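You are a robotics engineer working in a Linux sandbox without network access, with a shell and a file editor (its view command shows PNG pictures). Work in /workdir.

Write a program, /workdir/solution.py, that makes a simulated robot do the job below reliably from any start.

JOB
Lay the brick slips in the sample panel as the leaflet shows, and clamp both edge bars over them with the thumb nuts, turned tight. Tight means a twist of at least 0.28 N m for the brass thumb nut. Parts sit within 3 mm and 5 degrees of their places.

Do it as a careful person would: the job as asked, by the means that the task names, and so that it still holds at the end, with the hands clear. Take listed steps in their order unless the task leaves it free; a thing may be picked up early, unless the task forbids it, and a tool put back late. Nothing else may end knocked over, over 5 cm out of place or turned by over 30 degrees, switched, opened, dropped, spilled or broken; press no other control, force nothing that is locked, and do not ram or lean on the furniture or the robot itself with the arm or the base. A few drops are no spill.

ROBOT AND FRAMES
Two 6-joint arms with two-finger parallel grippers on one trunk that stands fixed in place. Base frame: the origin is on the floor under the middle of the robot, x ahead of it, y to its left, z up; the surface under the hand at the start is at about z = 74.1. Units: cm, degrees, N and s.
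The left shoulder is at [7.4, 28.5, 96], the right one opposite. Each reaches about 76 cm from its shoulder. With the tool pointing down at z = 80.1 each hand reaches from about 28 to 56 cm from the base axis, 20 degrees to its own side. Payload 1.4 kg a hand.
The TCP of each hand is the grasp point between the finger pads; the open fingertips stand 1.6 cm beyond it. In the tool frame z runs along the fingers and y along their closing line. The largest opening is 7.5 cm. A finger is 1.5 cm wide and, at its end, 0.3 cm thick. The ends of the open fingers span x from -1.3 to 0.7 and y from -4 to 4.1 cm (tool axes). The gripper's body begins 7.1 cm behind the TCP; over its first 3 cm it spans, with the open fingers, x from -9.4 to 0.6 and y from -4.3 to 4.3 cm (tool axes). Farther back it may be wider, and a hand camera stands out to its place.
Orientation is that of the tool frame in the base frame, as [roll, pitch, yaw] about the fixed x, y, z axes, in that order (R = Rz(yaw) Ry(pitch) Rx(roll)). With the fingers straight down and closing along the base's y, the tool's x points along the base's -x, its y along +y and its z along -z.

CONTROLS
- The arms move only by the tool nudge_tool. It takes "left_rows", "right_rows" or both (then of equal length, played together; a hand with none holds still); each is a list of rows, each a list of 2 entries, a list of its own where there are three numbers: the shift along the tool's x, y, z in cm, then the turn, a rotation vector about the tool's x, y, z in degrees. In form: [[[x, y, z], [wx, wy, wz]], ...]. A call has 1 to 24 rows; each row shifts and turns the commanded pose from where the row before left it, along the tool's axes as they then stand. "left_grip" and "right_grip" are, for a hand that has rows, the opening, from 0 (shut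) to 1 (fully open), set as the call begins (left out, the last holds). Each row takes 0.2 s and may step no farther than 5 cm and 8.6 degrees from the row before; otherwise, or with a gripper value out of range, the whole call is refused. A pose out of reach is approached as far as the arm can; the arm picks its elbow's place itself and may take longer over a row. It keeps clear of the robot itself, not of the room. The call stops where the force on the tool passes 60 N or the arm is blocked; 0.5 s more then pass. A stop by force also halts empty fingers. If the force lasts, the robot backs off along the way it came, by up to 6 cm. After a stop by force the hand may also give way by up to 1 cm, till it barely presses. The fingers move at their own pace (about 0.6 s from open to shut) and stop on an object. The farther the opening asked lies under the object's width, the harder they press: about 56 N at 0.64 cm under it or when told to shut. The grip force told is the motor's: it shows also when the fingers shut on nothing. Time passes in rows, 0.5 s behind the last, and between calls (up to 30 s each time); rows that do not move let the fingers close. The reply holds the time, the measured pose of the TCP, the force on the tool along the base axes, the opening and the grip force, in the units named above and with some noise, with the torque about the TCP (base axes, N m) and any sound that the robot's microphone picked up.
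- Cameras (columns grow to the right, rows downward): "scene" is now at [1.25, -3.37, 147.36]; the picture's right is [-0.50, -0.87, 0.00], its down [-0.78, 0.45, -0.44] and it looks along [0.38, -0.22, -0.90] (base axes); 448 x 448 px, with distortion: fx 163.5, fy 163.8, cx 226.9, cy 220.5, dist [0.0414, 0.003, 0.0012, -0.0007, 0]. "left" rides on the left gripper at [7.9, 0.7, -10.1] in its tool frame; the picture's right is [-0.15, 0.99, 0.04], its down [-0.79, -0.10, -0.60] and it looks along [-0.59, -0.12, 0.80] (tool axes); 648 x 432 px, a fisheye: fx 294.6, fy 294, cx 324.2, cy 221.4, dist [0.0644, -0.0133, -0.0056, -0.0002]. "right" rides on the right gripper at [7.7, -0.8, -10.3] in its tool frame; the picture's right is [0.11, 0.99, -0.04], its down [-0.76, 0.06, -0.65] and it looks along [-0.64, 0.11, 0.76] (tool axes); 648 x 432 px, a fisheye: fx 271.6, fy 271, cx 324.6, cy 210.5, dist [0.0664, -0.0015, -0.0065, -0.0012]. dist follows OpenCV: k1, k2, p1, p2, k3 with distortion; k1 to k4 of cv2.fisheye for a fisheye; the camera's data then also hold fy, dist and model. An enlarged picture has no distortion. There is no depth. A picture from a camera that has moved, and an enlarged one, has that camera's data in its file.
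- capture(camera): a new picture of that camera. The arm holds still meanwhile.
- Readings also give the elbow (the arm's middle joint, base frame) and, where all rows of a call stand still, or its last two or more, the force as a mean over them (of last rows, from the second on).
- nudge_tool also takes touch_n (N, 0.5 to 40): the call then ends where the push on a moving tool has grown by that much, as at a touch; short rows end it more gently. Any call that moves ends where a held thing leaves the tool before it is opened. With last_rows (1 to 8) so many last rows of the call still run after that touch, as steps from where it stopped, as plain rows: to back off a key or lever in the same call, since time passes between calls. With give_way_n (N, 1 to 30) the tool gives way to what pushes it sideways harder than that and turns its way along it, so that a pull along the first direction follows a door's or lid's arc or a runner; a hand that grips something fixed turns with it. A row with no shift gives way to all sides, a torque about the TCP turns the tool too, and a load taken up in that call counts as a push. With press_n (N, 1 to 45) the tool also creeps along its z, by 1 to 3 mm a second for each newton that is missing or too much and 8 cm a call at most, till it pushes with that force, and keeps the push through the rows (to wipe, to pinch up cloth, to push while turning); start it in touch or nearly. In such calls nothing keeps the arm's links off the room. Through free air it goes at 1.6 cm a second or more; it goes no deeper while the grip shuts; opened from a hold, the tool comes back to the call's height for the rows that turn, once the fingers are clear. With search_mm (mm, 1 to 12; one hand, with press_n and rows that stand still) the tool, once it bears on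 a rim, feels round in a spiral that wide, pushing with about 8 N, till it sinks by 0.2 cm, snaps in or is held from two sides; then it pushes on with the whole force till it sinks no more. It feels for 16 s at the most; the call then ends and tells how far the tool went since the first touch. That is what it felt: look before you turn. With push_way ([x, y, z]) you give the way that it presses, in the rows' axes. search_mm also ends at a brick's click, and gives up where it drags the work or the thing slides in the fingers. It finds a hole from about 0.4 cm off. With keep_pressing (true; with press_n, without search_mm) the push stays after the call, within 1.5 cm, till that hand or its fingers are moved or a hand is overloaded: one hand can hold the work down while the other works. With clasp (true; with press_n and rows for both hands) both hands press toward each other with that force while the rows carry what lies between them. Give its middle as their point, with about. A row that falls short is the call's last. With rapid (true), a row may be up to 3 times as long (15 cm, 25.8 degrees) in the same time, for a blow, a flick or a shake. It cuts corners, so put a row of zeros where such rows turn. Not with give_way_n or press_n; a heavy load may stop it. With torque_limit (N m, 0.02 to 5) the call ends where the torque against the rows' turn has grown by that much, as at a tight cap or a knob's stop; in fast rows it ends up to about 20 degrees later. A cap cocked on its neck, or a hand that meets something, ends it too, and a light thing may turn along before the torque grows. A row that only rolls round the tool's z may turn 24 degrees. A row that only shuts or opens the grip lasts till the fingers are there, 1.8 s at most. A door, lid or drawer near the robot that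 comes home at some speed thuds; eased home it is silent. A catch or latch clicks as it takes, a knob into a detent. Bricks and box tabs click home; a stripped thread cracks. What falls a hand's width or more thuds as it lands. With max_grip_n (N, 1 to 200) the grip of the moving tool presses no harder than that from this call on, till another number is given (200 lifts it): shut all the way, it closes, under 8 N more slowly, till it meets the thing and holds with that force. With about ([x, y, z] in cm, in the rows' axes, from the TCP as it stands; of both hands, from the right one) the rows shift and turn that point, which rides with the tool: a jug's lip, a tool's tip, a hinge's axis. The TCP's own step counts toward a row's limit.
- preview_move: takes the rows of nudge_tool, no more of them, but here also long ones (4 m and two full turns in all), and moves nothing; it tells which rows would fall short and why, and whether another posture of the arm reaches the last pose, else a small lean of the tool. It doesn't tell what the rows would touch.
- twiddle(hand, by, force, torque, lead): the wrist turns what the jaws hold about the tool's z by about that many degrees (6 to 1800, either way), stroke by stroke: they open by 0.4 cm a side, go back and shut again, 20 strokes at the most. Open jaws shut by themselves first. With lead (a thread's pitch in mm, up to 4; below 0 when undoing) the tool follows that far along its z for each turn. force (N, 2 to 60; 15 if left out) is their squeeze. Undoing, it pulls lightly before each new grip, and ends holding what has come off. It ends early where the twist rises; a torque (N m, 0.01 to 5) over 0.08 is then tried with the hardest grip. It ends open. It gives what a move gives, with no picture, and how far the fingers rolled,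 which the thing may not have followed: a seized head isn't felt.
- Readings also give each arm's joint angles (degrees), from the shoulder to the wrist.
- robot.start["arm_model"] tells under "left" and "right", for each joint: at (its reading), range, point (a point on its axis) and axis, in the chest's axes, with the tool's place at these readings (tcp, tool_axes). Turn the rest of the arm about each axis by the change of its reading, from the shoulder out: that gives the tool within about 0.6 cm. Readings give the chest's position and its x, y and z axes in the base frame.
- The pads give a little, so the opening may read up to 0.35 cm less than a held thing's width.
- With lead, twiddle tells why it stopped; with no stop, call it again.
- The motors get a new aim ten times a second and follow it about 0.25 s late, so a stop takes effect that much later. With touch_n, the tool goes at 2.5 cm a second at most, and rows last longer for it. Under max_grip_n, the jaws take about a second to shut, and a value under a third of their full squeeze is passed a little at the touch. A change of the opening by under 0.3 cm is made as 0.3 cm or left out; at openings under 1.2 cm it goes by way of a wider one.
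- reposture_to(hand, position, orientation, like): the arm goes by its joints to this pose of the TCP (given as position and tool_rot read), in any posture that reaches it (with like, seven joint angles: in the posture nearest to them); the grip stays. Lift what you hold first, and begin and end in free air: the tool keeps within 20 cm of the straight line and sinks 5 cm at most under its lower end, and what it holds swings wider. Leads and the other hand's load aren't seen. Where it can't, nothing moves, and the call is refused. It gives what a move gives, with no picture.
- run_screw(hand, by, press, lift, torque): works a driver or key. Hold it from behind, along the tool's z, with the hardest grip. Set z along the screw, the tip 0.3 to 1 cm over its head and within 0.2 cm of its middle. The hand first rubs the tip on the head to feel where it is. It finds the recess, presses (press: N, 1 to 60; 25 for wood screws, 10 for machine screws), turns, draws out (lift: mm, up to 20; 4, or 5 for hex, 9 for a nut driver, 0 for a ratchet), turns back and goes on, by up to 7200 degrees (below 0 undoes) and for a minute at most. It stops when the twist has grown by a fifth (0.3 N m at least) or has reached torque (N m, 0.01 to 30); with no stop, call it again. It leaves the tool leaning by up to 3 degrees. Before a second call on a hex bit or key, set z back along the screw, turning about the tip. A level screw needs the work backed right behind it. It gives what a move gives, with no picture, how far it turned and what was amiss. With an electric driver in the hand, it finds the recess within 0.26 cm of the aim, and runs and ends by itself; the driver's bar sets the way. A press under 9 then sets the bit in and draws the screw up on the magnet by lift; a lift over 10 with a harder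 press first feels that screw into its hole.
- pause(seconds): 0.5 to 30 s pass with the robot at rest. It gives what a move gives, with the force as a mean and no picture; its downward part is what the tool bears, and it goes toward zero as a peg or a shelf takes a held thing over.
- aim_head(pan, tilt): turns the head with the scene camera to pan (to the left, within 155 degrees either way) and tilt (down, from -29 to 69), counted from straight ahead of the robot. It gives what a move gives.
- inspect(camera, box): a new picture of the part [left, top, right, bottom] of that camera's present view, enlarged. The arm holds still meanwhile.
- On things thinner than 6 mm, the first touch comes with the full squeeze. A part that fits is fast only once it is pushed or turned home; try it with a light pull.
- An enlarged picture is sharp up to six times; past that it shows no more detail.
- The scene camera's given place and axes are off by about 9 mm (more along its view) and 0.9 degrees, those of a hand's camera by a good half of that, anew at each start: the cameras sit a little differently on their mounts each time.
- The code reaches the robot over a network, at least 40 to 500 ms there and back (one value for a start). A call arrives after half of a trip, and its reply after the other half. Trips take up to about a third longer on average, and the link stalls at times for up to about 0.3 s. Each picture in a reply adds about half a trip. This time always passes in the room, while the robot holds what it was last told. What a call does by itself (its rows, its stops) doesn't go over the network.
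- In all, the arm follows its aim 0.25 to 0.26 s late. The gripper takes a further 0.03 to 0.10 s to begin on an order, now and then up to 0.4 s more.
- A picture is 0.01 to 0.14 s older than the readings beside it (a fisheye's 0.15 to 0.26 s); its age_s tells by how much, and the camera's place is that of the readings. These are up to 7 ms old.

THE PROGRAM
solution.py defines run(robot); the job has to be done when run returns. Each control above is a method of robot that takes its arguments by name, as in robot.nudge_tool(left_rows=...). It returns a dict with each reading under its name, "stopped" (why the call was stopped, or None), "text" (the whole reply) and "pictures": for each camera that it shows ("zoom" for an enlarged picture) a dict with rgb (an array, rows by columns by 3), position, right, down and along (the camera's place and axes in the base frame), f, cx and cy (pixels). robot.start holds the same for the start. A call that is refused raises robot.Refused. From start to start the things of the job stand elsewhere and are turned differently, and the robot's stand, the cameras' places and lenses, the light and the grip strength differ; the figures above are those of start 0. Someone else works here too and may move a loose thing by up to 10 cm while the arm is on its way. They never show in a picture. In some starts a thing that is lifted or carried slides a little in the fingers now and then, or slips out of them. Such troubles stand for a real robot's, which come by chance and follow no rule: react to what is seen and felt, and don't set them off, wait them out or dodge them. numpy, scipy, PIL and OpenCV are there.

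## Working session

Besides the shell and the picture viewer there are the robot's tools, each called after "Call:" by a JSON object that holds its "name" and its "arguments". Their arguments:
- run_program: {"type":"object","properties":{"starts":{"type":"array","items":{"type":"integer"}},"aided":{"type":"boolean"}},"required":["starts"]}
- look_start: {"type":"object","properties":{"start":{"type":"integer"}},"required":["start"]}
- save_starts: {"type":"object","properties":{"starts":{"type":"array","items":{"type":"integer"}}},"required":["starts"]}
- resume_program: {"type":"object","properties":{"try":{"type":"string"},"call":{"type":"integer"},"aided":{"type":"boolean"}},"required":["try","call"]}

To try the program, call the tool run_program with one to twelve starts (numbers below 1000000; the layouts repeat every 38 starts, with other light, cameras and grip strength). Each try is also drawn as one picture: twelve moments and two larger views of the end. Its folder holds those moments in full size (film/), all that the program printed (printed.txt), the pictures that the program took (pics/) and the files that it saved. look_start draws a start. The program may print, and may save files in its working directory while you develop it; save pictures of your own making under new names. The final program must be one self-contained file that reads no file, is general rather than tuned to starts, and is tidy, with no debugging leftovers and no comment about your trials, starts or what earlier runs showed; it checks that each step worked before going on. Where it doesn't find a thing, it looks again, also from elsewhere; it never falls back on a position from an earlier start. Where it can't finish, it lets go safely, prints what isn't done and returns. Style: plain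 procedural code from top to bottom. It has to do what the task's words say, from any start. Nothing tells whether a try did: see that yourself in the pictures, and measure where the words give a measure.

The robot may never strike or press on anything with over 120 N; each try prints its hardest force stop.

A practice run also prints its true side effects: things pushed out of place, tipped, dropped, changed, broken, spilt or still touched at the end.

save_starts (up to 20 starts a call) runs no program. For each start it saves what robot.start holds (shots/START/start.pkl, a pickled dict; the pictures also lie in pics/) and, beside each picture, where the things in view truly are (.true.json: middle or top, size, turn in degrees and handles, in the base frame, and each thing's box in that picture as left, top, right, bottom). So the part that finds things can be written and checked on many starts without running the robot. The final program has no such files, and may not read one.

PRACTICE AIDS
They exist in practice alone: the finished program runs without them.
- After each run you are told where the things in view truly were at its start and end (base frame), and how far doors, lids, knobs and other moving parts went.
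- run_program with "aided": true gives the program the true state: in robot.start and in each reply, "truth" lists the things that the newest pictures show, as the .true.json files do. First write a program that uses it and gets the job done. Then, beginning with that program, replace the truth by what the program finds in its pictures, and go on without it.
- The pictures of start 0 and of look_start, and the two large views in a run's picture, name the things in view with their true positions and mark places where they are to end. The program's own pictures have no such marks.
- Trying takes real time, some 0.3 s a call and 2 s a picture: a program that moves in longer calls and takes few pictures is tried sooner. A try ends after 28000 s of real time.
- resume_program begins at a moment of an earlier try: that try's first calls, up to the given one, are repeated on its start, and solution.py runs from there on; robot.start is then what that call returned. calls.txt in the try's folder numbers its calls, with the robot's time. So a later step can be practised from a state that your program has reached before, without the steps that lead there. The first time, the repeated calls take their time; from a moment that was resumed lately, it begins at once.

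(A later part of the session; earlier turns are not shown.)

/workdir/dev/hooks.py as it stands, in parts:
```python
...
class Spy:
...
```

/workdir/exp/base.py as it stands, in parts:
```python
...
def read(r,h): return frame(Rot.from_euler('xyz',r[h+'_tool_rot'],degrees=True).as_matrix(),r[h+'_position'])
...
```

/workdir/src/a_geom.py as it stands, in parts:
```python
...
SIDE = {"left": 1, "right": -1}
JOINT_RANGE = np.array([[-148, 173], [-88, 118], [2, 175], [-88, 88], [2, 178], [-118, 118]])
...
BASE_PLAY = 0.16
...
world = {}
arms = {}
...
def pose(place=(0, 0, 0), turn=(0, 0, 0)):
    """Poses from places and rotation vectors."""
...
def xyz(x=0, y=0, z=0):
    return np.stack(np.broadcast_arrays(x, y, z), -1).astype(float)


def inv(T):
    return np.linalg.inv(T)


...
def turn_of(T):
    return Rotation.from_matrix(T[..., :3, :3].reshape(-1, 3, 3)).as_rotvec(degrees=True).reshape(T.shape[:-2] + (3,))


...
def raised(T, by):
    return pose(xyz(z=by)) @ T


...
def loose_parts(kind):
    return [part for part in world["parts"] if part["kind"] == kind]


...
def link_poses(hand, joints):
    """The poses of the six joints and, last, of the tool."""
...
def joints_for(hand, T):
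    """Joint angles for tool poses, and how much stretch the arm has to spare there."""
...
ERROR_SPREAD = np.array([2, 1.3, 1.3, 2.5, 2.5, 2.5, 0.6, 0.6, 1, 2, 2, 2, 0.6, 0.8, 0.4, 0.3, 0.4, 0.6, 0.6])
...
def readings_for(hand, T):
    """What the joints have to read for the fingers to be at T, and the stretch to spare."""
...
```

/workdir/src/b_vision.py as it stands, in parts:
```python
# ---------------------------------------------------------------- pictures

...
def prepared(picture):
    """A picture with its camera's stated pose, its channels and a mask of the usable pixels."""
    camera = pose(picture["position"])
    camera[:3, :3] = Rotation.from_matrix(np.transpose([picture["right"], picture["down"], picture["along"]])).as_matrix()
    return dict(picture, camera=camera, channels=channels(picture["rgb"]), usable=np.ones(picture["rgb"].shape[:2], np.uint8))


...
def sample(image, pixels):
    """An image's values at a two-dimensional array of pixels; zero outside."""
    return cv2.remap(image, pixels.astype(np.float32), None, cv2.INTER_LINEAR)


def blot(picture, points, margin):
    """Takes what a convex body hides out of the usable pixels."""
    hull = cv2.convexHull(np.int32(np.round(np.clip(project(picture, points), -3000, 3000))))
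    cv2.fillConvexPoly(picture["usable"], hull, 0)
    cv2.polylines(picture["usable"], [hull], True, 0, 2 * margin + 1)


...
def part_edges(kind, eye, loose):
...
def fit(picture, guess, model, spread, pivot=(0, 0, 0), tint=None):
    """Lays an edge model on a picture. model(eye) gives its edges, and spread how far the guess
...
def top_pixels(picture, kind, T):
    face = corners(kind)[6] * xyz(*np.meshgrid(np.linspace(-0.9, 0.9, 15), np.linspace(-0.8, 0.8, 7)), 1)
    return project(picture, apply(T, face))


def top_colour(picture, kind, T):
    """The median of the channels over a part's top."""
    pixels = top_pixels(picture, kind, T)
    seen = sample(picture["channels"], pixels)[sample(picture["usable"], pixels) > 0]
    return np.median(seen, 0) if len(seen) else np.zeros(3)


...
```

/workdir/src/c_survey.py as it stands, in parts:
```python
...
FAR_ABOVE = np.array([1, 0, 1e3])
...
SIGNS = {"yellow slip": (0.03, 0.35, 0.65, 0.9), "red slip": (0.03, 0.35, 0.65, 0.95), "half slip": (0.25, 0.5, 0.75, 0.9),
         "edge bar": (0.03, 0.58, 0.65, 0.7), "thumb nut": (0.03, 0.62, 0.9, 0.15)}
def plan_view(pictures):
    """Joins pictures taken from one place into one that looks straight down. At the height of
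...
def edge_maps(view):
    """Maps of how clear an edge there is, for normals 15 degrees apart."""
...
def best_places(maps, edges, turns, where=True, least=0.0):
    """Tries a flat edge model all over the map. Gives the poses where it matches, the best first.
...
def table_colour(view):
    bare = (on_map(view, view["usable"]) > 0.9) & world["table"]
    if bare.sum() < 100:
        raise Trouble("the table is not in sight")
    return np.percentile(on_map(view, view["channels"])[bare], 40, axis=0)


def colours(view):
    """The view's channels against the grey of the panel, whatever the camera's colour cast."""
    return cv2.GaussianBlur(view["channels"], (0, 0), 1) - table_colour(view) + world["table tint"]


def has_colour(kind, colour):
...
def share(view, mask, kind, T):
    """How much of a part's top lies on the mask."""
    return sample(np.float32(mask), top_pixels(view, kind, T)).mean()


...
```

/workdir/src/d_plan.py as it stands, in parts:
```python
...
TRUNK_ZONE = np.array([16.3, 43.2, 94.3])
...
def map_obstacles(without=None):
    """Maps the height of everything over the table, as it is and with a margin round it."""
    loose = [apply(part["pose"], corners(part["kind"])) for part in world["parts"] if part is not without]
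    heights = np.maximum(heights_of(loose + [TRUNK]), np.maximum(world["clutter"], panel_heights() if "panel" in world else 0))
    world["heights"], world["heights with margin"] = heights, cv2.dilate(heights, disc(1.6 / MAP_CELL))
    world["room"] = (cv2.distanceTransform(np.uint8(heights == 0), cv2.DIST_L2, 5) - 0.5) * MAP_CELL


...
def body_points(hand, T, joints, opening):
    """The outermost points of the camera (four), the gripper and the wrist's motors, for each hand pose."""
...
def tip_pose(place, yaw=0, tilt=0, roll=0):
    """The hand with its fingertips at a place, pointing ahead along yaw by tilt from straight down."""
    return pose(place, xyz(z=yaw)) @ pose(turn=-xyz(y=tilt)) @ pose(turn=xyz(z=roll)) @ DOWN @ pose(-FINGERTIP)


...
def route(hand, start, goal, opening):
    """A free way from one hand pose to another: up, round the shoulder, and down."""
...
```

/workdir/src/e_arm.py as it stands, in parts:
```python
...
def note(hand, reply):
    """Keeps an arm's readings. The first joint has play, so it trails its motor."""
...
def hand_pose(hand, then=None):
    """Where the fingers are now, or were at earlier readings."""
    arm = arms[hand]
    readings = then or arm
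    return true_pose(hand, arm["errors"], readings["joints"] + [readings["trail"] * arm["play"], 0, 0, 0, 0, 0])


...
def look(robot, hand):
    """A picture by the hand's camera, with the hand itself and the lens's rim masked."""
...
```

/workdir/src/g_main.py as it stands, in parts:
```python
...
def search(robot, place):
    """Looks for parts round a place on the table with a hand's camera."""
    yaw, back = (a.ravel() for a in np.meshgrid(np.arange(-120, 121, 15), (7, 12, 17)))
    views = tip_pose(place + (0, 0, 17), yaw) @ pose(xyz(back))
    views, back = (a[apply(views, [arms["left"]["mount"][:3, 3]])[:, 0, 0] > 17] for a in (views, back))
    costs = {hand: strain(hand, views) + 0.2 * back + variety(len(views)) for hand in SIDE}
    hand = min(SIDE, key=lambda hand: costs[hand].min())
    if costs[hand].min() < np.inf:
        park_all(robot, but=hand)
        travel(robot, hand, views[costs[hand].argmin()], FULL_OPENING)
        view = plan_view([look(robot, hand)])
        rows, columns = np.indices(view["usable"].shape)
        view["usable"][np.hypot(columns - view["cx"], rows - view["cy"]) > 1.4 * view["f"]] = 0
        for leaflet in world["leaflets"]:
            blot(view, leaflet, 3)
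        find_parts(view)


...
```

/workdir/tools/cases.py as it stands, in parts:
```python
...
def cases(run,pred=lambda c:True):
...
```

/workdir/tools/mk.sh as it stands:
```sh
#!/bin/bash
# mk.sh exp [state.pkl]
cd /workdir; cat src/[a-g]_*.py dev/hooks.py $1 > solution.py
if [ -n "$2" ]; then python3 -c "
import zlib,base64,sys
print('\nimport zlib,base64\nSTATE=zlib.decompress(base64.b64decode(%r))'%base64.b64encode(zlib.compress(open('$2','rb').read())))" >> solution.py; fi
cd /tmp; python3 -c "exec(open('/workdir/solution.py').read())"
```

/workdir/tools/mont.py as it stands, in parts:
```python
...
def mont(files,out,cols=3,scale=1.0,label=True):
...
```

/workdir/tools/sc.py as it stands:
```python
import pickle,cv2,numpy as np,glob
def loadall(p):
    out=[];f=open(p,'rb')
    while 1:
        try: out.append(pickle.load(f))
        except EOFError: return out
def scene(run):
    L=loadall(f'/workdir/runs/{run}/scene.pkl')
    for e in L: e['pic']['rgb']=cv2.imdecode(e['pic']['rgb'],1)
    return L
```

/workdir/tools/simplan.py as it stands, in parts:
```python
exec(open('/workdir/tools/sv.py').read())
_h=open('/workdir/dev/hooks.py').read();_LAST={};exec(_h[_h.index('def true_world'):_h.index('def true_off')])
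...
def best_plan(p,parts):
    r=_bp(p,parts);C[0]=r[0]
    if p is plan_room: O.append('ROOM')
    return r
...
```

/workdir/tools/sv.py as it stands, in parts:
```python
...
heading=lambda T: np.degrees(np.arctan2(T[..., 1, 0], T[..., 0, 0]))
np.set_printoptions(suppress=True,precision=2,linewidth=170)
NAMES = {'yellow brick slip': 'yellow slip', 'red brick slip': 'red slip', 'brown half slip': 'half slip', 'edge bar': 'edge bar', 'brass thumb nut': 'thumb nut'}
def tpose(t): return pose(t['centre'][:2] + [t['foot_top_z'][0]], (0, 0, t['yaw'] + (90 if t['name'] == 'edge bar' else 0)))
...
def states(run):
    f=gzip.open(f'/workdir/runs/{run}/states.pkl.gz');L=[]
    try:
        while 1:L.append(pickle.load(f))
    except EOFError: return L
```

View /tmp/a.png

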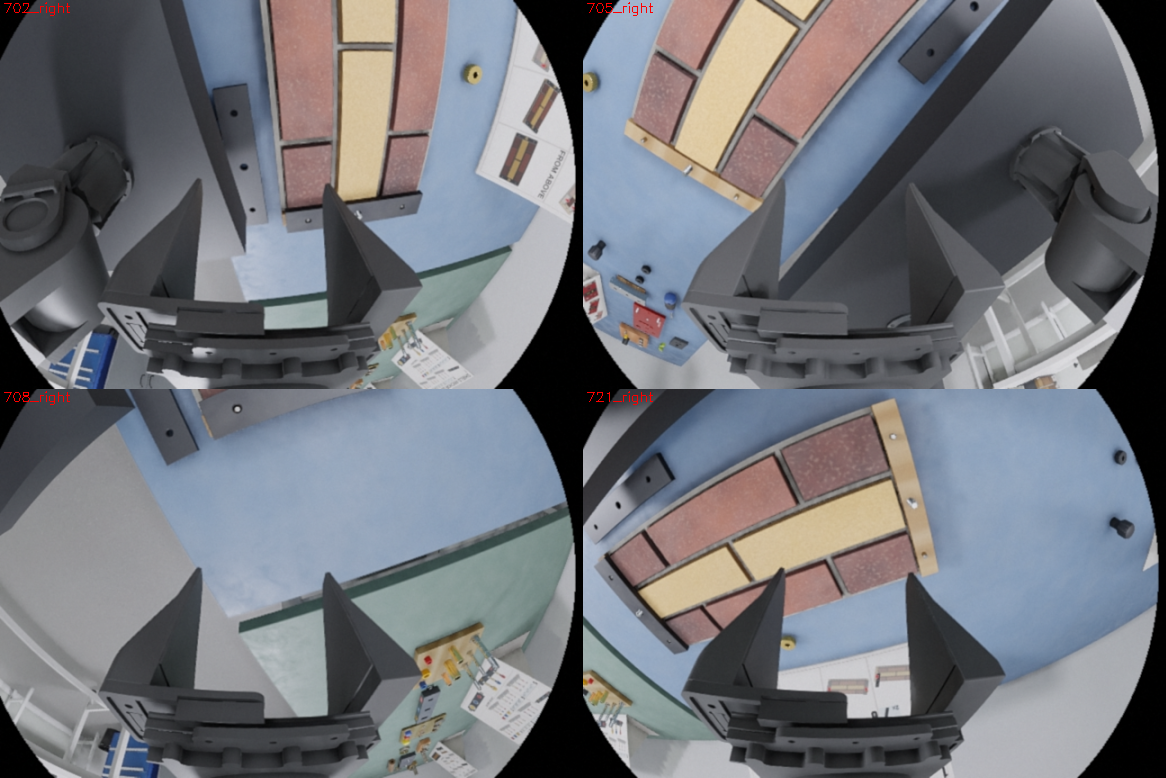

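```bash
cd /workdir && cat > tools/srch.py <<'E'
exec(open('/workdir/tools/sv.py').read())
import json
def loadpic(run,name):
    j=json.load(open(f'/workdir/runs/{run}/pics/{name}.json'));j['rgb']=cv2.imread(f'/workdir/runs/{run}/pics/{name}.png')[...,::-1].copy();return j
class Fake:
    def __init__(s,p): s.p=p
    def capture(s,camera): return {'pictures':{camera:s.p}}
def restore(run,k):
    n,w,a=states(run)[k];world.clear();world.update(w);arms.update(a);return n
def put_arm(run,name):
    s=int(run.split('start')[1]);st=pickle.load(open(f'/workdir/shots/{s}/start.pkl','rb'));h=name.split('_')[1]
    note(h,st);m=inv(arms[h]['read'])@prepared(st['pictures'][h])['camera']
    p=loadpic(run,name);read=prepared(p)['camera']@inv(m);arms[h].update(read=read,joints=joints_for(h,read)[0],opening=7.5,trail=0)
    return h,Fake(p)
def hview(run,name):
    h,r=put_arm(run,name);view=plan_view([look(r,h)])
    rows, columns = np.indices(view["usable"].shape)
    view["usable"][np.hypot(columns - view["cx"], rows - view["cy"]) > 1.4 * view["f"]] = 0
    for leaflet in world["leaflets"]: blot(view, leaflet, 3)
    return view
def dbg(view,kind):
    maps, colour = edge_maps(view), colours(view)
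    least_clear, least_score, least_seen, least_coloured = SIGNS[kind]
    coloured, edges = has_colour(kind, colour) & (view["usable"] > 0), part_edges(kind, FAR_ABOVE, False)
    where = (cv2.blur(np.float32(coloured), (13, 13))[::2, ::2] > 0.7 * least_coloured)
    for guess in best_places(maps, edges, np.arange(0, 1 if kind == "thumb nut" else 180, 3), where, least_clear)[:5]:
        T, score = fit(view, guess, lambda _: edges, (0.4, 0.4, 0.5, 0, 0, 2 * (kind != "thumb nut")))
        seen = share(view, view["usable"], kind, T)
        print('  ',T[:3,3],'%.0f'%heading(T),'score %.2f seen %.2f col %.2f'%(score,seen,share(view, coloured, kind, T)/max(seen,.01)),np.median(sample(colour,top_pixels(view,kind,T)).reshape(-1,3),0))
    im=view['rgb'][...,::-1].copy();im[view['usable']==0]//=2;im2=im.copy();im2[coloured]=(0,255,0)
    c=int(view['cx']);return np.hstack([i[330:80:-1,c+170:c-170:-1] for i in (im,im2)])
E
cat > /tmp/t.py <<'E'
exec(open('/workdir/tools/srch.py').read())
run='036_start9';restore(run,-1);world['parts']=[p for p in world['parts'] if p['kind']!='edge bar']
ims=[]
for n in ('702_right','705_right','721_right'):
    print(n);ims.append(dbg(hview(run,n),'edge bar'))
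mont(ims,'/tmp/a.png',1,1.4)
E
python3 /tmp/t.py
```

```text
702_right
   [ 14.9  -44.17  72.12] 91 score 0.22 seen 0.73 col 0.19 [-0.67 -0.12 -0.06]
705_right
721_right
   [ 17.55 -39.42  72.94] 84 score 0.80 seen 0.70 col 0.80 [-0.59 -0.04  0.  ]
   [ 18.24 -32.12  72.8 ] 85 score 0.34 seen 0.98 col 0.56 [-0.3  -0.08 -0.02]
   [ 18.54 -28.88  72.47] 87 score 0.25 seen 1.00 col 0.41 [-0.3  -0.18 -0.1 ]
```

View /tmp/a.png

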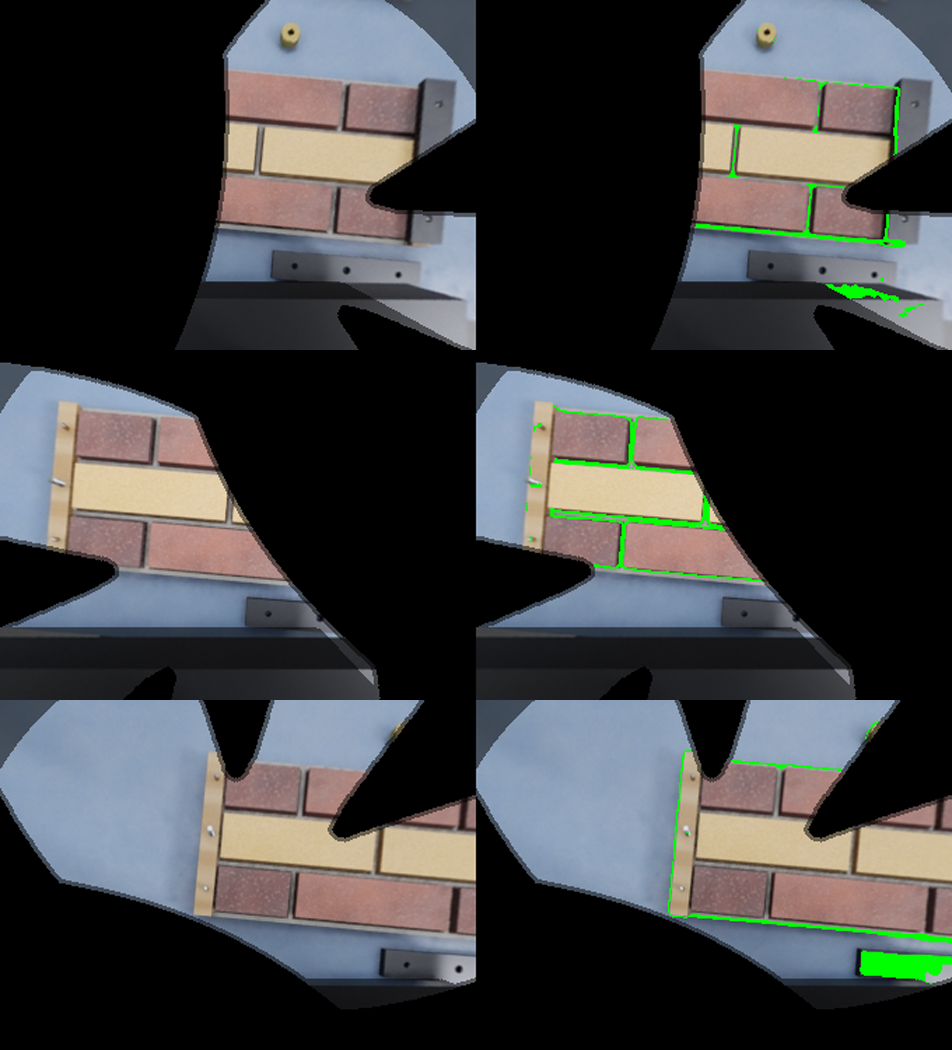

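```bash
cd /workdir && cat > /tmp/t.py <<'E'
exec(open('/workdir/tools/srch.py').read())
import os
# bar colours in every hand camera, from the pictures taken before gripping
for s in (2,7,9,13,17,26,33,34):
    run=f'036_start{s}';S=states(run);restore(run,-1)
    C=[c for c in loadall(f'runs/{run}/cases.pkl') if c['kind']=='edge bar' and c['up']=='sight_part' and c['s']>.5]
    keys={c['key']:c for c in C}
    out=[]
    for f in sorted(os.listdir(f'runs/{run}/pics')):
        if f.endswith('t.png'):
            rgb=cv2.imread(f'runs/{run}/pics/'+f)[...,::-1]
            c=keys.get(rgb[100:300:20, 200:400:20].tobytes())
            if c is not None:
                v=hview(run,f[:-4]);b=top_colour(v,'edge bar',c['T'])
                try: t=table_colour(v)
                except Trouble: continue
                out.append((f[:-4],b,t,b-t+world['table tint']))
    print(s,world['table tint'])
    for o in out[::2][:4]: print('  ',*o)
run='036_start9';restore(run,-1)
for n in ('702_right','705_right','721_right'):
    v=hview(run,n);b=top_colour(v,'edge bar',pose((17.55,-39.42,72.94),(0,0,84)));t=table_colour(v);print(n,b,t,b-t+world['table tint'])
E
python3 /tmp/t.py
```

```text
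2 [-0.02 -0.12 -0.1 ]
   415_right [4.99 0.03 0.06] [5.03 0.02 0.05] [-0.06 -0.11 -0.09]
   453_left [ 5.07 -0.02 -0.05] [ 5.17 -0.07 -0.11] [-0.12 -0.07 -0.04]
7 [-0.07 -0.16 -0.15]
   509_right [ 5.14 -0.06 -0.05] [ 5.33 -0.06 -0.05] [-0.26 -0.16 -0.14]
   544_left [ 5.23 -0.07  0.01] [ 5.25 -0.07  0.01] [-0.1  -0.16 -0.15]
   677_left [ 5.1  -0.07  0.  ] [ 5.45 -0.18 -0.11] [-0.43 -0.05 -0.04]
9 [-0.09 -0.21 -0.14]
   628_right [ 4.74 -0.07 -0.03] [ 4.91 -0.02 -0.  ] [-0.26 -0.26 -0.17]
   637_right [ 4.81 -0.07 -0.03] [ 4.83 -0.03 -0.01] [-0.1  -0.25 -0.16]
   652_left [ 4.88 -0.09 -0.05] [ 5.23 -0.23 -0.16] [-0.44 -0.08 -0.03]
   665_right [ 4.75 -0.08 -0.04] [ 5.16 -0.23 -0.16] [-0.51 -0.06 -0.01]
13 [-0.04 -0.13 -0.12]
   115_right [5.   0.08 0.03] [ 5.4  -0.   -0.07] [-0.44 -0.05 -0.02]
   421_right [5.07 0.09 0.04] [5.25 0.09 0.03] [-0.22 -0.13 -0.12]
   453_right [5.1  0.09 0.04] [4.96 0.11 0.05] [ 0.1  -0.14 -0.14]
   468_left [5.13 0.06 0.08] [5.09 0.07 0.07] [-0.01 -0.13 -0.12]
17 [-0.22 -0.16 -0.11]
   369_right [ 5.06  0.01 -0.08] [ 5.15  0.01 -0.08] [-0.32 -0.16 -0.11]
   403_right [ 5.22  0.01 -0.08] [ 4.97  0.04 -0.06] [ 0.02 -0.18 -0.13]
   417_left [ 5.13  0.06 -0.01] [ 5.14  0.06 -0.01] [-0.24 -0.16 -0.11]
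26 [-0.22 -0.15 -0.11]
   341_right [ 5.23 -0.01  0.05] [ 5.17 -0.01  0.05] [-0.16 -0.15 -0.11]
   374_left [ 5.11 -0.02  0.02] [ 5.18 -0.03  0.02] [-0.28 -0.14 -0.1 ]
33 [-0.13 -0.15 -0.09]
   394_right [ 5.17 -0.04 -0.01] [ 5.3  -0.06 -0.01] [-0.26 -0.13 -0.08]
   427_left [ 5.25  0.01 -0.01] [ 5.13  0.   -0.01] [-0.01 -0.14 -0.08]
34 [-0.05 -0.22 -0.16]
   392_left [4.84 0.06 0.09] [5.06 0.09 0.11] [-0.27 -0.24 -0.18]
   489_left [4.91 0.07 0.09] [ 5.35 -0.12 -0.04] [-0.49 -0.03 -0.02]
   591_left [4.99 0.07 0.09] [ 5.28 -0.12 -0.04] [-0.34 -0.03 -0.03]
   672_left [4.88 0.07 0.09] [ 5.31 -0.11 -0.04] [-0.49 -0.04 -0.03]
702_right [ 4.92 -0.07 -0.02] [ 5.15 -0.15 -0.09] [-0.32 -0.14 -0.07]
705_right [ 4.63 -0.09 -0.03] [ 5.19 -0.03 -0.01] [-0.65 -0.27 -0.16]
721_right [ 4.89 -0.08 -0.03] [ 5.2  -0.22 -0.15] [-0.39 -0.07 -0.01]
```

```bash
cd /workdir && cat > /tmp/t.py <<'E'
exec(open('/workdir/tools/srch.py').read())
run='036_start9';restore(run,-1)
print(world['failures'])
parts=loose_parts('edge bar')
print(best_plan(plan_move,parts)[0])
cost,hand,press,shift,part=best_plan(plan_slide,parts)
print(cost,hand,shift,part['pose'][:3,3]);map_obstacles(part)
goal=raised(part['pose']@press,5)
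way=route(hand,hand_pose(hand),goal,0)
J,sp=readings_for(hand,way)
B=body_points(hand,link_poses(hand,J)[-1],J,0)
R=(xyz(B[...,0],abs(B[...,1]),B[...,2])-TRUNK_ZONE).max(-1)
for T,j,r,b in list(zip(way,J,R,B))[-14:]: print(T[:3,3],j.round(),r[4:].min().round(2),r[4:].argmin()+4,r[:4].min().round(2),b[r.argmin()])
print(goal, arms[hand]['mount'][:3,3])
E
python3 /tmp/t.py; ls runs/036_start9/film
```

```text
1
inf
6.508719952997447 right [ -0. -11.   0.] [ 17.47 -39.65  72.75]
[ 28.16 -36.53  86.09] [-16.  16. 115.  61.  87.   0.] 10.93 13 4.84 [ 20.38 -35.69  99.14]
[ 27.28 -37.41  85.79] [-18.  16. 117.  61.  87.  -3.] 10.17 13 4.58 [ 19.56 -36.81  98.88]
[ 26.36 -38.22  85.49] [-20.  15. 118.  60.  87.  -6.] 9.37 13 4.31 [ 18.71 -37.86  98.61]
[ 25.43 -38.96  85.19] [-22.  15. 119.  60.  87.  -9.] 8.5 12 4.03 [ 17.84 -38.84  98.33]
[ 24.46 -39.63  84.89] [-24.  14. 121.  59.  87. -12.] 7.61 12 3.74 [ 16.93 -39.75  98.04]
[ 23.49 -40.23  84.59] [-26.  14. 123.  59.  87. -15.] 6.7 12 3.45 [ 16.01 -40.59  97.75]
[ 22.49 -40.75  84.29] [-28.  13. 124.  58.  87. -18.] 5.78 12 3.15 [ 15.08 -41.35  97.45]
[ 21.49 -41.2   83.99] [-30.  13. 126.  58.  87. -21.] 4.84 12 2.84 [ 14.13 -42.05  97.14]
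[ 20.49 -41.58  83.69] [-32.  13. 127.  57.  88. -23.] 3.91 12 2.52 [ 13.18 -42.68  96.82]
[ 19.49 -41.89  83.39] [-34.  12. 129.  56.  88. -26.] 2.97 12 2.19 [ 12.23 -43.23  96.49]
[ 18.49 -42.12  83.09] [-36.  12. 131.  56.  88. -29.] 2.03 12 1.86 [ 11.28 -43.72  96.16]
[ 17.51 -42.29  82.79] [-37.  11. 132.  55.  88. -32.] 1.1 12 1.51 [ 17.4  -44.24  88.58]
[ 17.51 -42.29  81.58] [-37.  13. 133.  52.  88. -32.] 1.1 12 0.76 [ 10.63 -41.8   95.06]
[ 17.51 -42.29  80.37] [-37.  15. 134.  49.  88. -32.] 1.09 12 -0.46 [ 10.62 -41.79  93.84]
[[ -0.98   0.05  -0.18  17.51]
 [  0.02   0.98   0.19 -42.29]
 [  0.18   0.18  -0.97  80.37]
 [  0.     0.     0.     1.  ]] [  8.34  -0.74 -10.92]
00_0s.png
01_40s.png
02_92s.png
03_143s.png
04_207s.png
05_325s.png
06_455s.png
07_721s.png
08_847s.png
09_994s.png
10_1229s.png
11_1424s.png
```

View /workdir/runs/036_start9/film.png

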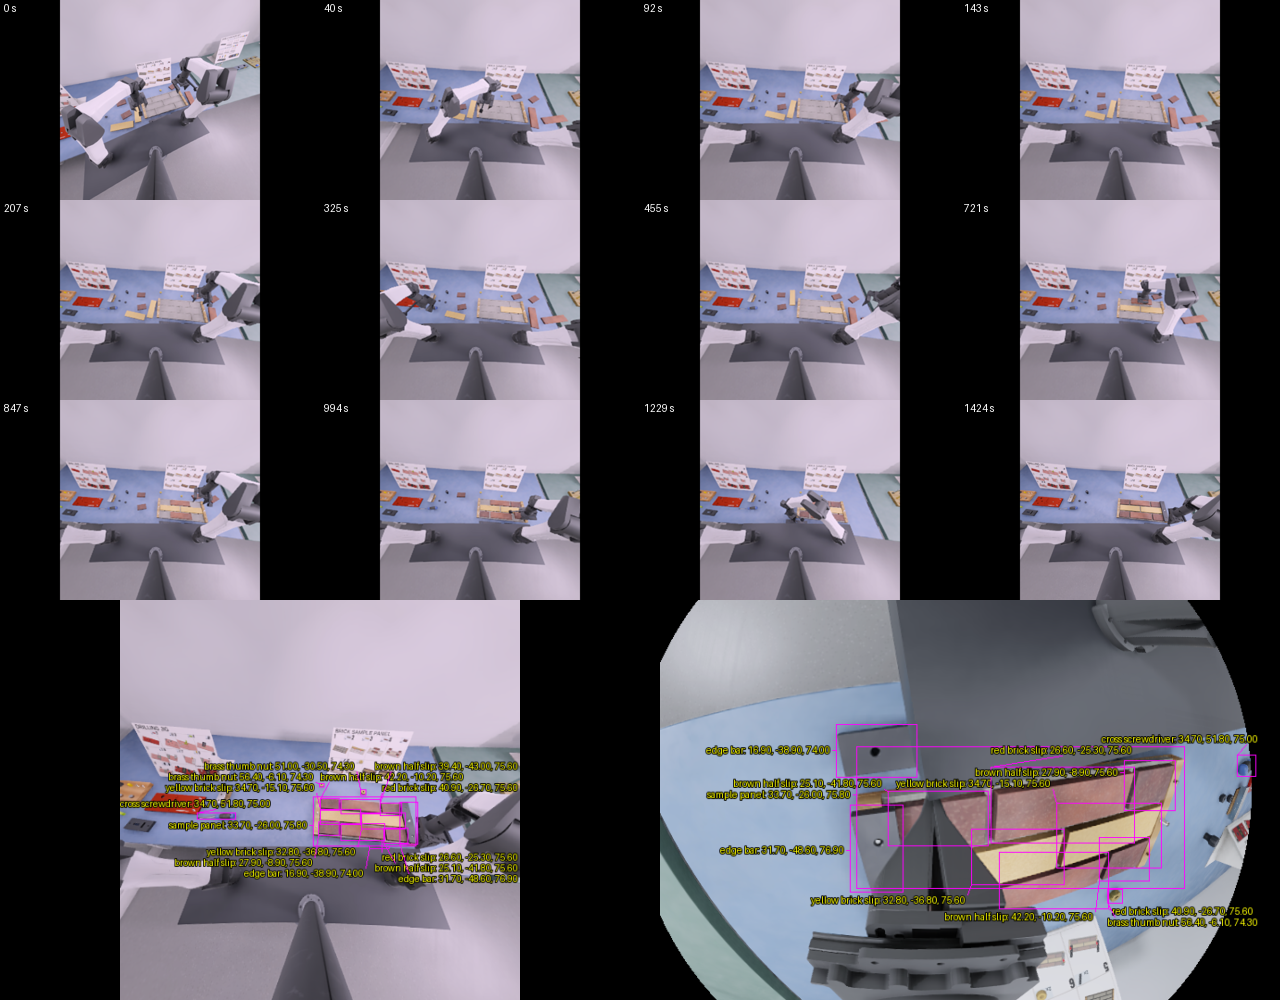

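```bash
cd /workdir && grep -l preview_move exp/* runs/*/solution.py | head; f=$(grep -l preview_move exp/* | tail -1); cat $f; r=$(dirname $(grep -l preview_move runs/*/solution.py | tail -1)); ls $r; head -c 2500 $r/out.txt $r/printed.txt; grep -h "meet the robot" runs/03[2-6]*/out.txt | wc -l; grep -c "meet the robot" runs/03[2-6]*/out.txt | grep -v ":0"
```

```text
exp/e4.py
exp/x4.py
runs/009_start1/solution.py
runs/009_start21/solution.py
runs/009_start3/solution.py
runs/018_start3/solution.py
runs/019_start3/solution.py
def run(robot):
    robot=Spy(robot);out=[]
    for h in SIDE:
        arms[h]={'errors':np.zeros(len(ERROR_SPREAD))};note(h,robot.start)
    def rp(h,R):
        note(h,robot.reposture_to(hand=h,position=R[:3,3].tolist(),orientation=Rotation.from_matrix(R[:3,:3]).as_euler('xyz',degrees=True).tolist()));arms[h]['aim']=R
    h='right';rp(h,tip_pose([35,-25,88]))
    def bis(f,bad,good):
        for i in range(6):
            m=(bad+good)/2;D=inv(arms[h]['aim'])@f(m)
            if robot.preview_move(right_rows=[[D[:3,3].tolist(),turn_of(D).tolist()]])['text'].startswith('every'): good=m
            else: bad=m
        return round(good,2)
    for op in (7.5,4.8,0):
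        set_opening(robot,h,op)
        for y,roll in ((-12,90),(-38,-90),(-12,70),(-12,110),(-12,0)):
            log(op,y,roll,[bis(lambda x:tip_pose([x,y,74.5],0,t,roll),12,24) for t in ((0,-8) if op else (0,-15,-30))])
    set_opening(robot,h,7.5);rp(h,tip_pose([25,-60,88],-60))
    log('side',bis(lambda y:tip_pose([17,y,74.5],-90),-38,-54),bis(lambda y:tip_pose([17,y,74.5],-90,-20),-36,-52),bis(lambda y:tip_pose([17,y,83],-90),-38,-54))
calls.txt
film
film.png
out.txt
pics
printed.txt
solution.py
==> runs/019_start3/out.txt <==
[14 t498] 7.5 -12 90 [22.69, 21.56]
[26 t498] 7.5 -38 -90 [22.69, 21.56]
[38 t498] 7.5 -12 70 [22.5, 21.38]
[50 t498] 7.5 -12 110 [24, 24]
[62 t498] 7.5 -12 0 [16.88, 16.31]
[75 t515] 4.8 -12 90 [21.19, 20.25]
[87 t515] 4.8 -38 -90 [21.19, 20.25]
[99 t515] 4.8 -12 70 [21.19, 20.06]
[111 t515] 4.8 -12 110 [24, 22.88]
[123 t515] 4.8 -12 0 [16.88, 16.31]
[142 t532] 0 -12 90 [20.44, 18.0, 15.56]
[160 t532] 0 -38 -90 [20.62, 18.19, 15.75]
[178 t532] 0 -12 70 [19.88, 17.62, 15.38]
[196 t532] 0 -12 110 [23.25, 20.62, 17.81]
[214 t532] 0 -12 0 [16.88, 15.56, 14.25]
[234 t558] side -43.75 -42.0 -44.0

==> runs/019_start3/printed.txt <==
14
runs/033_start7/out.txt:1
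runs/036_start13/out.txt:7
runs/036_start9/out.txt:6
```

```bash
cd /workdir && cat > exp/x5.py <<'E'

def run(robot):
    robot=Spy(robot);out=[];rng=np.random.default_rng(1)
    for h in SIDE:
        arms[h]={"push": np.zeros(3), "drag": np.zeros(6), "errors": np.zeros(len(ERROR_SPREAD)), "play": BASE_PLAY, "load": None};note(h,robot.start)
        arms[h].update(aim=arms[h]["read"], mount=inv(arms[h]["read"]) @ prepared(robot.start["pictures"][h])["camera"])
    h='right';R=tip_pose([38,-40,88])
    for op in (7.5,0):
        robot.nudge_tool(right_rows=[[[0,0,0],[0,0,0]]]*6,right_grip=op/7.5)
        robot.reposture_to(hand=h,position=R[:3,3].tolist(),orientation=Rotation.from_matrix(R[:3,:3]).as_euler('xyz',degrees=True).tolist())
        n=0
        while n<500:
            T=tip_pose([rng.uniform(14,28),rng.uniform(-52,-34) if n%3 else rng.uniform(-34,5),rng.uniform(74,92) if n%2 else 75.5],rng.uniform(-100,100),rng.uniform(-30,30),rng.uniform(-60,60))
            j,sp=joints_for(h,T)
            if np.minimum(j - JOINT_RANGE[:, 0], JOINT_RANGE[:, 1] - j).min()<3 or sp<1: continue
            B=body_points(h,T[None],j[None],op)[0]
            r=(xyz(B[:,0],abs(B[:,1]),B[:,2])-TRUNK_ZONE).max(-1)
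            if r[4:].min()<-1.5 or r.min()>2.5: continue
            n+=1
            M=pose((9,0,0))@T;D1=inv(R)@M;D2=inv(M)@T
            txt=robot.preview_move(right_rows=[[D[:3,3].tolist(),turn_of(D).tolist()] for D in (D1,D2)])['text']
            out.append((op,T,txt))
    pickle.dump((arms[h]['mount'],out),open('probe.pkl','wb'))
E
tools/mk.sh exp/x5.py
```

```text
(no output)
```

Call:
{"name": "run_program", "arguments": {"starts": [9], "aided": true}}

```text
start 9: the program ran to its end; ended at 62 s after 1004 calls; force stops 0; side effects: none; picture: runs/037_start9/film.png
truly, at the start (base frame, cm): sample panel middle [33.7, -26.0, 75.8], turned -95.0 degrees; yellow brick slip middle [26.9, 21.5, 74.3], turned -103.0 degrees; yellow brick slip middle [34.5, 4.3, 74.3], turned 168.0 degrees; red brick slip middle [24.3, -74.2, 74.3], turned 99.0 degrees; red brick slip middle [26.1, -56.7, 74.3], turned -12.0 degrees; brown half slip middle [52.8, 17.8, 74.3], turned 90.0 degrees; brown half slip middle [36.6, 15.5, 74.3], turned 100.0 degrees; brown half slip middle [50.3, -47.7, 74.3], turned -75.0 degrees; brown half slip middle [46.7, -64.8, 74.3], turned 120.0 degrees; edge bar middle [18.5, -14.1, 74.0], turned -5.0 degrees; edge bar middle [16.9, -38.9, 74.0], turned -4.0 degrees; brass thumb nut middle [56.4, -6.1, 74.3], turned -13.0 degrees; brass thumb nut middle [51.0, -30.5, 74.3], turned -32.0 degrees; leaflet middle [68.6, -30.5, 86.0], turned -98.0 degrees; fence nut middle [42.3, 34.7, 74.2], turned -85.0 degrees
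truly, at the end (base frame, cm): sample panel middle [33.7, -26.0, 75.8], turned -95.0 degrees; yellow brick slip middle [26.9, 21.5, 74.3], turned -103.0 degrees; yellow brick slip middle [34.5, 4.3, 74.3], turned 168.0 degrees; red brick slip middle [24.3, -74.2, 74.3], turned 99.0 degrees; red brick slip middle [26.1, -56.7, 74.3], turned -12.0 degrees; brown half slip middle [52.8, 17.8, 74.3], turned 90.0 degrees; brown half slip middle [36.6, 15.5, 74.3], turned 100.0 degrees; brown half slip middle [50.3, -47.7, 74.3], turned -75.0 degrees; brown half slip middle [46.7, -64.8, 74.3], turned 120.0 degrees; edge bar middle [18.5, -14.1, 74.0], turned -5.0 degrees; edge bar middle [16.9, -38.9, 74.0], turned -4.0 degrees; brass thumb nut middle [56.4, -6.1, 74.3], turned -13.0 degrees; brass thumb nut middle [51.0, -30.5, 74.3], turned -32.0 degrees; leaflet middle [68.6, -30.5, 86.0], turned -98.0 degrees; fence nut middle [42.3, 34.7, 74.2], turned -85.0 degrees
```

```bash
cd /workdir && cat > /tmp/t.py <<'E'
exec(open('/workdir/tools/srch.py').read())
import re,collections
m,out=pickle.load(open('runs/037_start9/probe.pkl','rb'));h='right';arms[h]=dict(mount=m)
print(collections.Counter(re.sub(r'-?\d+\.\d+','#',t)[:150] for _,_,t in out).most_common(8))
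D=[]
for op,T,t in out:
    j,_=joints_for(h,T);B=body_points(h,T[None],j[None],op)[0]
    r=(xyz(B[:,0],abs(B[:,1]),B[:,2])-TRUNK_ZONE).max(-1)
    D.append((t.startswith('every'),r[4:].min(),r[:4].min(),op,*T[:3,3],*j))
D=np.array(D)
for lo,hi in ((-1.5,-1),(-1,-.5),(-.5,0),(0,.3),(.3,.7),(.7,1.2),(1.2,2),(2,99)):
    k=(D[:,1]>lo)&(D[:,1]<=hi)
    print(lo,hi,[ '%d/%d'%(D[k&c,0].sum(),(k&c).sum()) for c in (D[:,5]>-34,D[:,5]<=-34)],'cam in', '%d/%d'%(D[k&(D[:,2]<0),0].sum(),(k&(D[:,2]<0)).sum()))
print(D[(D[:,0]==0)&(D[:,1]>.3)][:40,1:].round(1))
E
python3 /tmp/t.py
```

```text
[('every row is in reach', 630), ("right hand would fall short: row 2 (row 2: the arm would meet the robot's body; short by # cm and # degrees; no clear posture reaches the last pose fr", 216), ('right hand would fall short: row 1, 2 (row 1: the arm would meet the other arm; short by # cm and # degrees; no clear posture reaches the last pose fr', 127), ('right hand would fall short: row 2 (row 2: the arm would meet the other arm; short by # cm and # degrees; no clear posture reaches the last pose from ', 12), ("right hand would fall short: row 1, 2 (row 1: the arm would meet the robot's body; short by # cm and # degrees; no clear posture reaches the last pose", 7), ('right hand would fall short: row 1, 2 (row 1: the arm would meet the other arm; short by # cm and # degrees; another posture of the arm reaches the la', 5), ('right hand would fall short: row 2 (row 2: the arm would meet the other arm; short by # cm and # degrees; another posture of the arm reaches the last ', 2), ("right hand would fall short: row 2 (row 2: the arm would meet the robot's body; short by # cm and # degrees; another posture of the arm reaches the la", 1)]
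-1.5 -1 ['5/26', '7/30'] cam in 1/27
-1 -0.5 ['2/18', '9/45'] cam in 2/28
-0.5 0 ['7/26', '20/48'] cam in 5/27
0 0.3 ['10/24', '17/32'] cam in 7/22
0.3 0.7 ['7/22', '32/39'] cam in 14/26
0.7 1.2 ['14/33', '44/60'] cam in 17/40
1.2 2 ['18/46', '93/107'] cam in 32/58
2 99 ['69/143', '276/301'] cam in 168/238
[[  0.4  -2.1   7.5  24.2 -12.7  77.   45.3  12.4 144.9  19.4 107.  102.4]
 [  6.5  -1.3   7.5  23.8  -2.9  79.   52.7  47.4  87.4  63.6  92.5  42.8]
 [  2.3   6.9   7.5  25.   -4.7  86.3  54.   14.2 114.9  40.9  84.4 -29.1]
 [  6.3  -1.8   7.5  23.1  -6.9  77.1  42.6  34.4 114.7  39.9  82.9  50.3]
 [  3.5  -4.9   7.5  24.9 -23.2  77.   27.1   9.  150.2  14.1 108.3  39.8]
 [  0.6   4.6   7.5  15.7 -37.3  90.5 -50.6 -36.3 145.6  63.3  91.8  50.1]
 [  1.5  16.3   7.5  27.6  -6.8  77.1  55.1  36.8 108.4  43.2  91.7 -64.8]
 [  4.9  -1.4   7.5  24.3  -0.1  76.5  54.7  43.1  97.4  42.9  88.9  28.4]
 [  0.9  -2.3   7.5  18.2 -38.9  77.  -35.4  31.6 130.6  42.4  93.    9. ]
 [  7.1   1.    7.5  25.8   2.5  83.6  54.6  41.5  81.9  60.7  89.4  35.1]
 [  3.4  -3.2   7.5  23.  -49.2  76.9 -36.8  11.9 152.   -7.1 107.1  -4.1]
 [  2.   -2.4   7.5  21.9  -7.4  81.3  52.6  25.8 114.   45.5  91.9  22.5]
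 [  3.9  -1.7   7.5  26.4 -46.8  76.9 -27.5  12.  154.2 -12.6 102.8 -24.5]
 [  2.8  -0.2   7.5  22.  -19.   77.   37.7  34.7 121.7  45.3  94.6   3.9]
 [  2.    0.9   7.5  21.9 -11.1  91.2  40.5 -16.5 136.   36.9  72.  -15.3]
 [  8.2   1.    7.5  26.3 -17.7  77.   35.7  36.5 114.5  46.3 101.8  21.1]
 [  0.8   3.7   7.5  18.1  -5.   90.7  65.5   3.1 117.1  50.2  99.2  27.9]
 [  1.7  -4.4   7.5  20.8 -47.4  77.  -44.1   5.2 157.5  -5.4  93.5 -15.7]
 [  2.4  -1.7   7.5  21.3 -36.7  85.  -20.4 -17.9 149.3  37.5  90.1 -12.3]
 [  2.5  -1.2   7.5  25.5  -7.1  77.8  53.9  27.7 119.3  42.1 111.7 106.6]
 [  1.1  -5.8   7.5  15.6 -46.2  84.  -67.1 -25.7 158.7  22.1  82.5   5.8]
 [  2.7  -1.4   7.5  20.1 -10.2  82.   42.8  20.  123.2  43.8  79.8  27.7]
 [  1.7  -4.7   7.5  20.9 -38.9  82.6 -15.3 -13.3 154.5  26.3 105.6  -2.7]
 [  3.1  -2.8   7.5  24.5 -34.5  77.1 -13.1   5.9 153.1  11.7  97.3  25.7]
 [  4.6  -2.3   7.5  21.6   1.2  77.1  54.3  47.5  91.3  52.   80.6  40.8]
 [  0.4  14.3   7.5  24.8 -42.   77.1 -44.8  12.5 146.5  22.4  88.8  94.3]
 [  1.2  -4.8   7.5  24.  -45.6  80.9 -41.4  -7.2 156.7   2.1  89.8   1.3]
 [  0.6   9.    7.5  16.7  -4.7  92.   43.9  -5.8 132.   43.6  65.4  75.3]
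 [  0.5   3.3   7.5  16.2   3.3  90.8  70.8  11.7 107.5  47.5  97.6  55.1]
 [  5.9  -4.    7.5  26.  -31.5  77.    3.    4.4 156.4   3.8 100.    4.4]
 [  1.1   2.9   7.5  20.7 -41.9  76.9 -55.3  38.  122.   47.3  78.8  28.3]
 [  1.5  -2.9   7.5  21.8 -17.3  84.8  47.2  -5.9 141.4  36.9 107.2  28.6]
 [  0.7  -2.6   7.5  16.8 -40.7  76.9 -32.1  29.  134.1  38.7 105.6  15.7]
 [  1.   -0.1   7.5  24.8 -39.3  78.3 -31.4  -1.  157.1   7.8  72.5 -49. ]
 [  1.1  -3.4   7.5  21.9 -44.   76.9 -50.9   2.3 162.4  -7.3  70.5 -29.6]
 [  3.1   1.2   7.5  22.1  -2.9  88.5  54.1   3.1 124.2  36.5  93.6  62.4]
 [  4.4  -3.9   7.5  24.7 -21.8  77.   29.3  13.9 143.7  23.1 109.   53.8]
 [  2.2  -6.7   7.5  23.8 -34.8  76.9   0.6  -2.6 168.6  -8.8 102.5 -18.8]
 [  1.2   3.5   7.5  15.5 -29.5  91.7  -3.5 -50.4 146.6  77.3  71.6 -90. ]
 [  2.2  11.    7.5  15.2  -8.3  92.7  46.3  16.2 108.6  77.5  72.8  53.4]]
```

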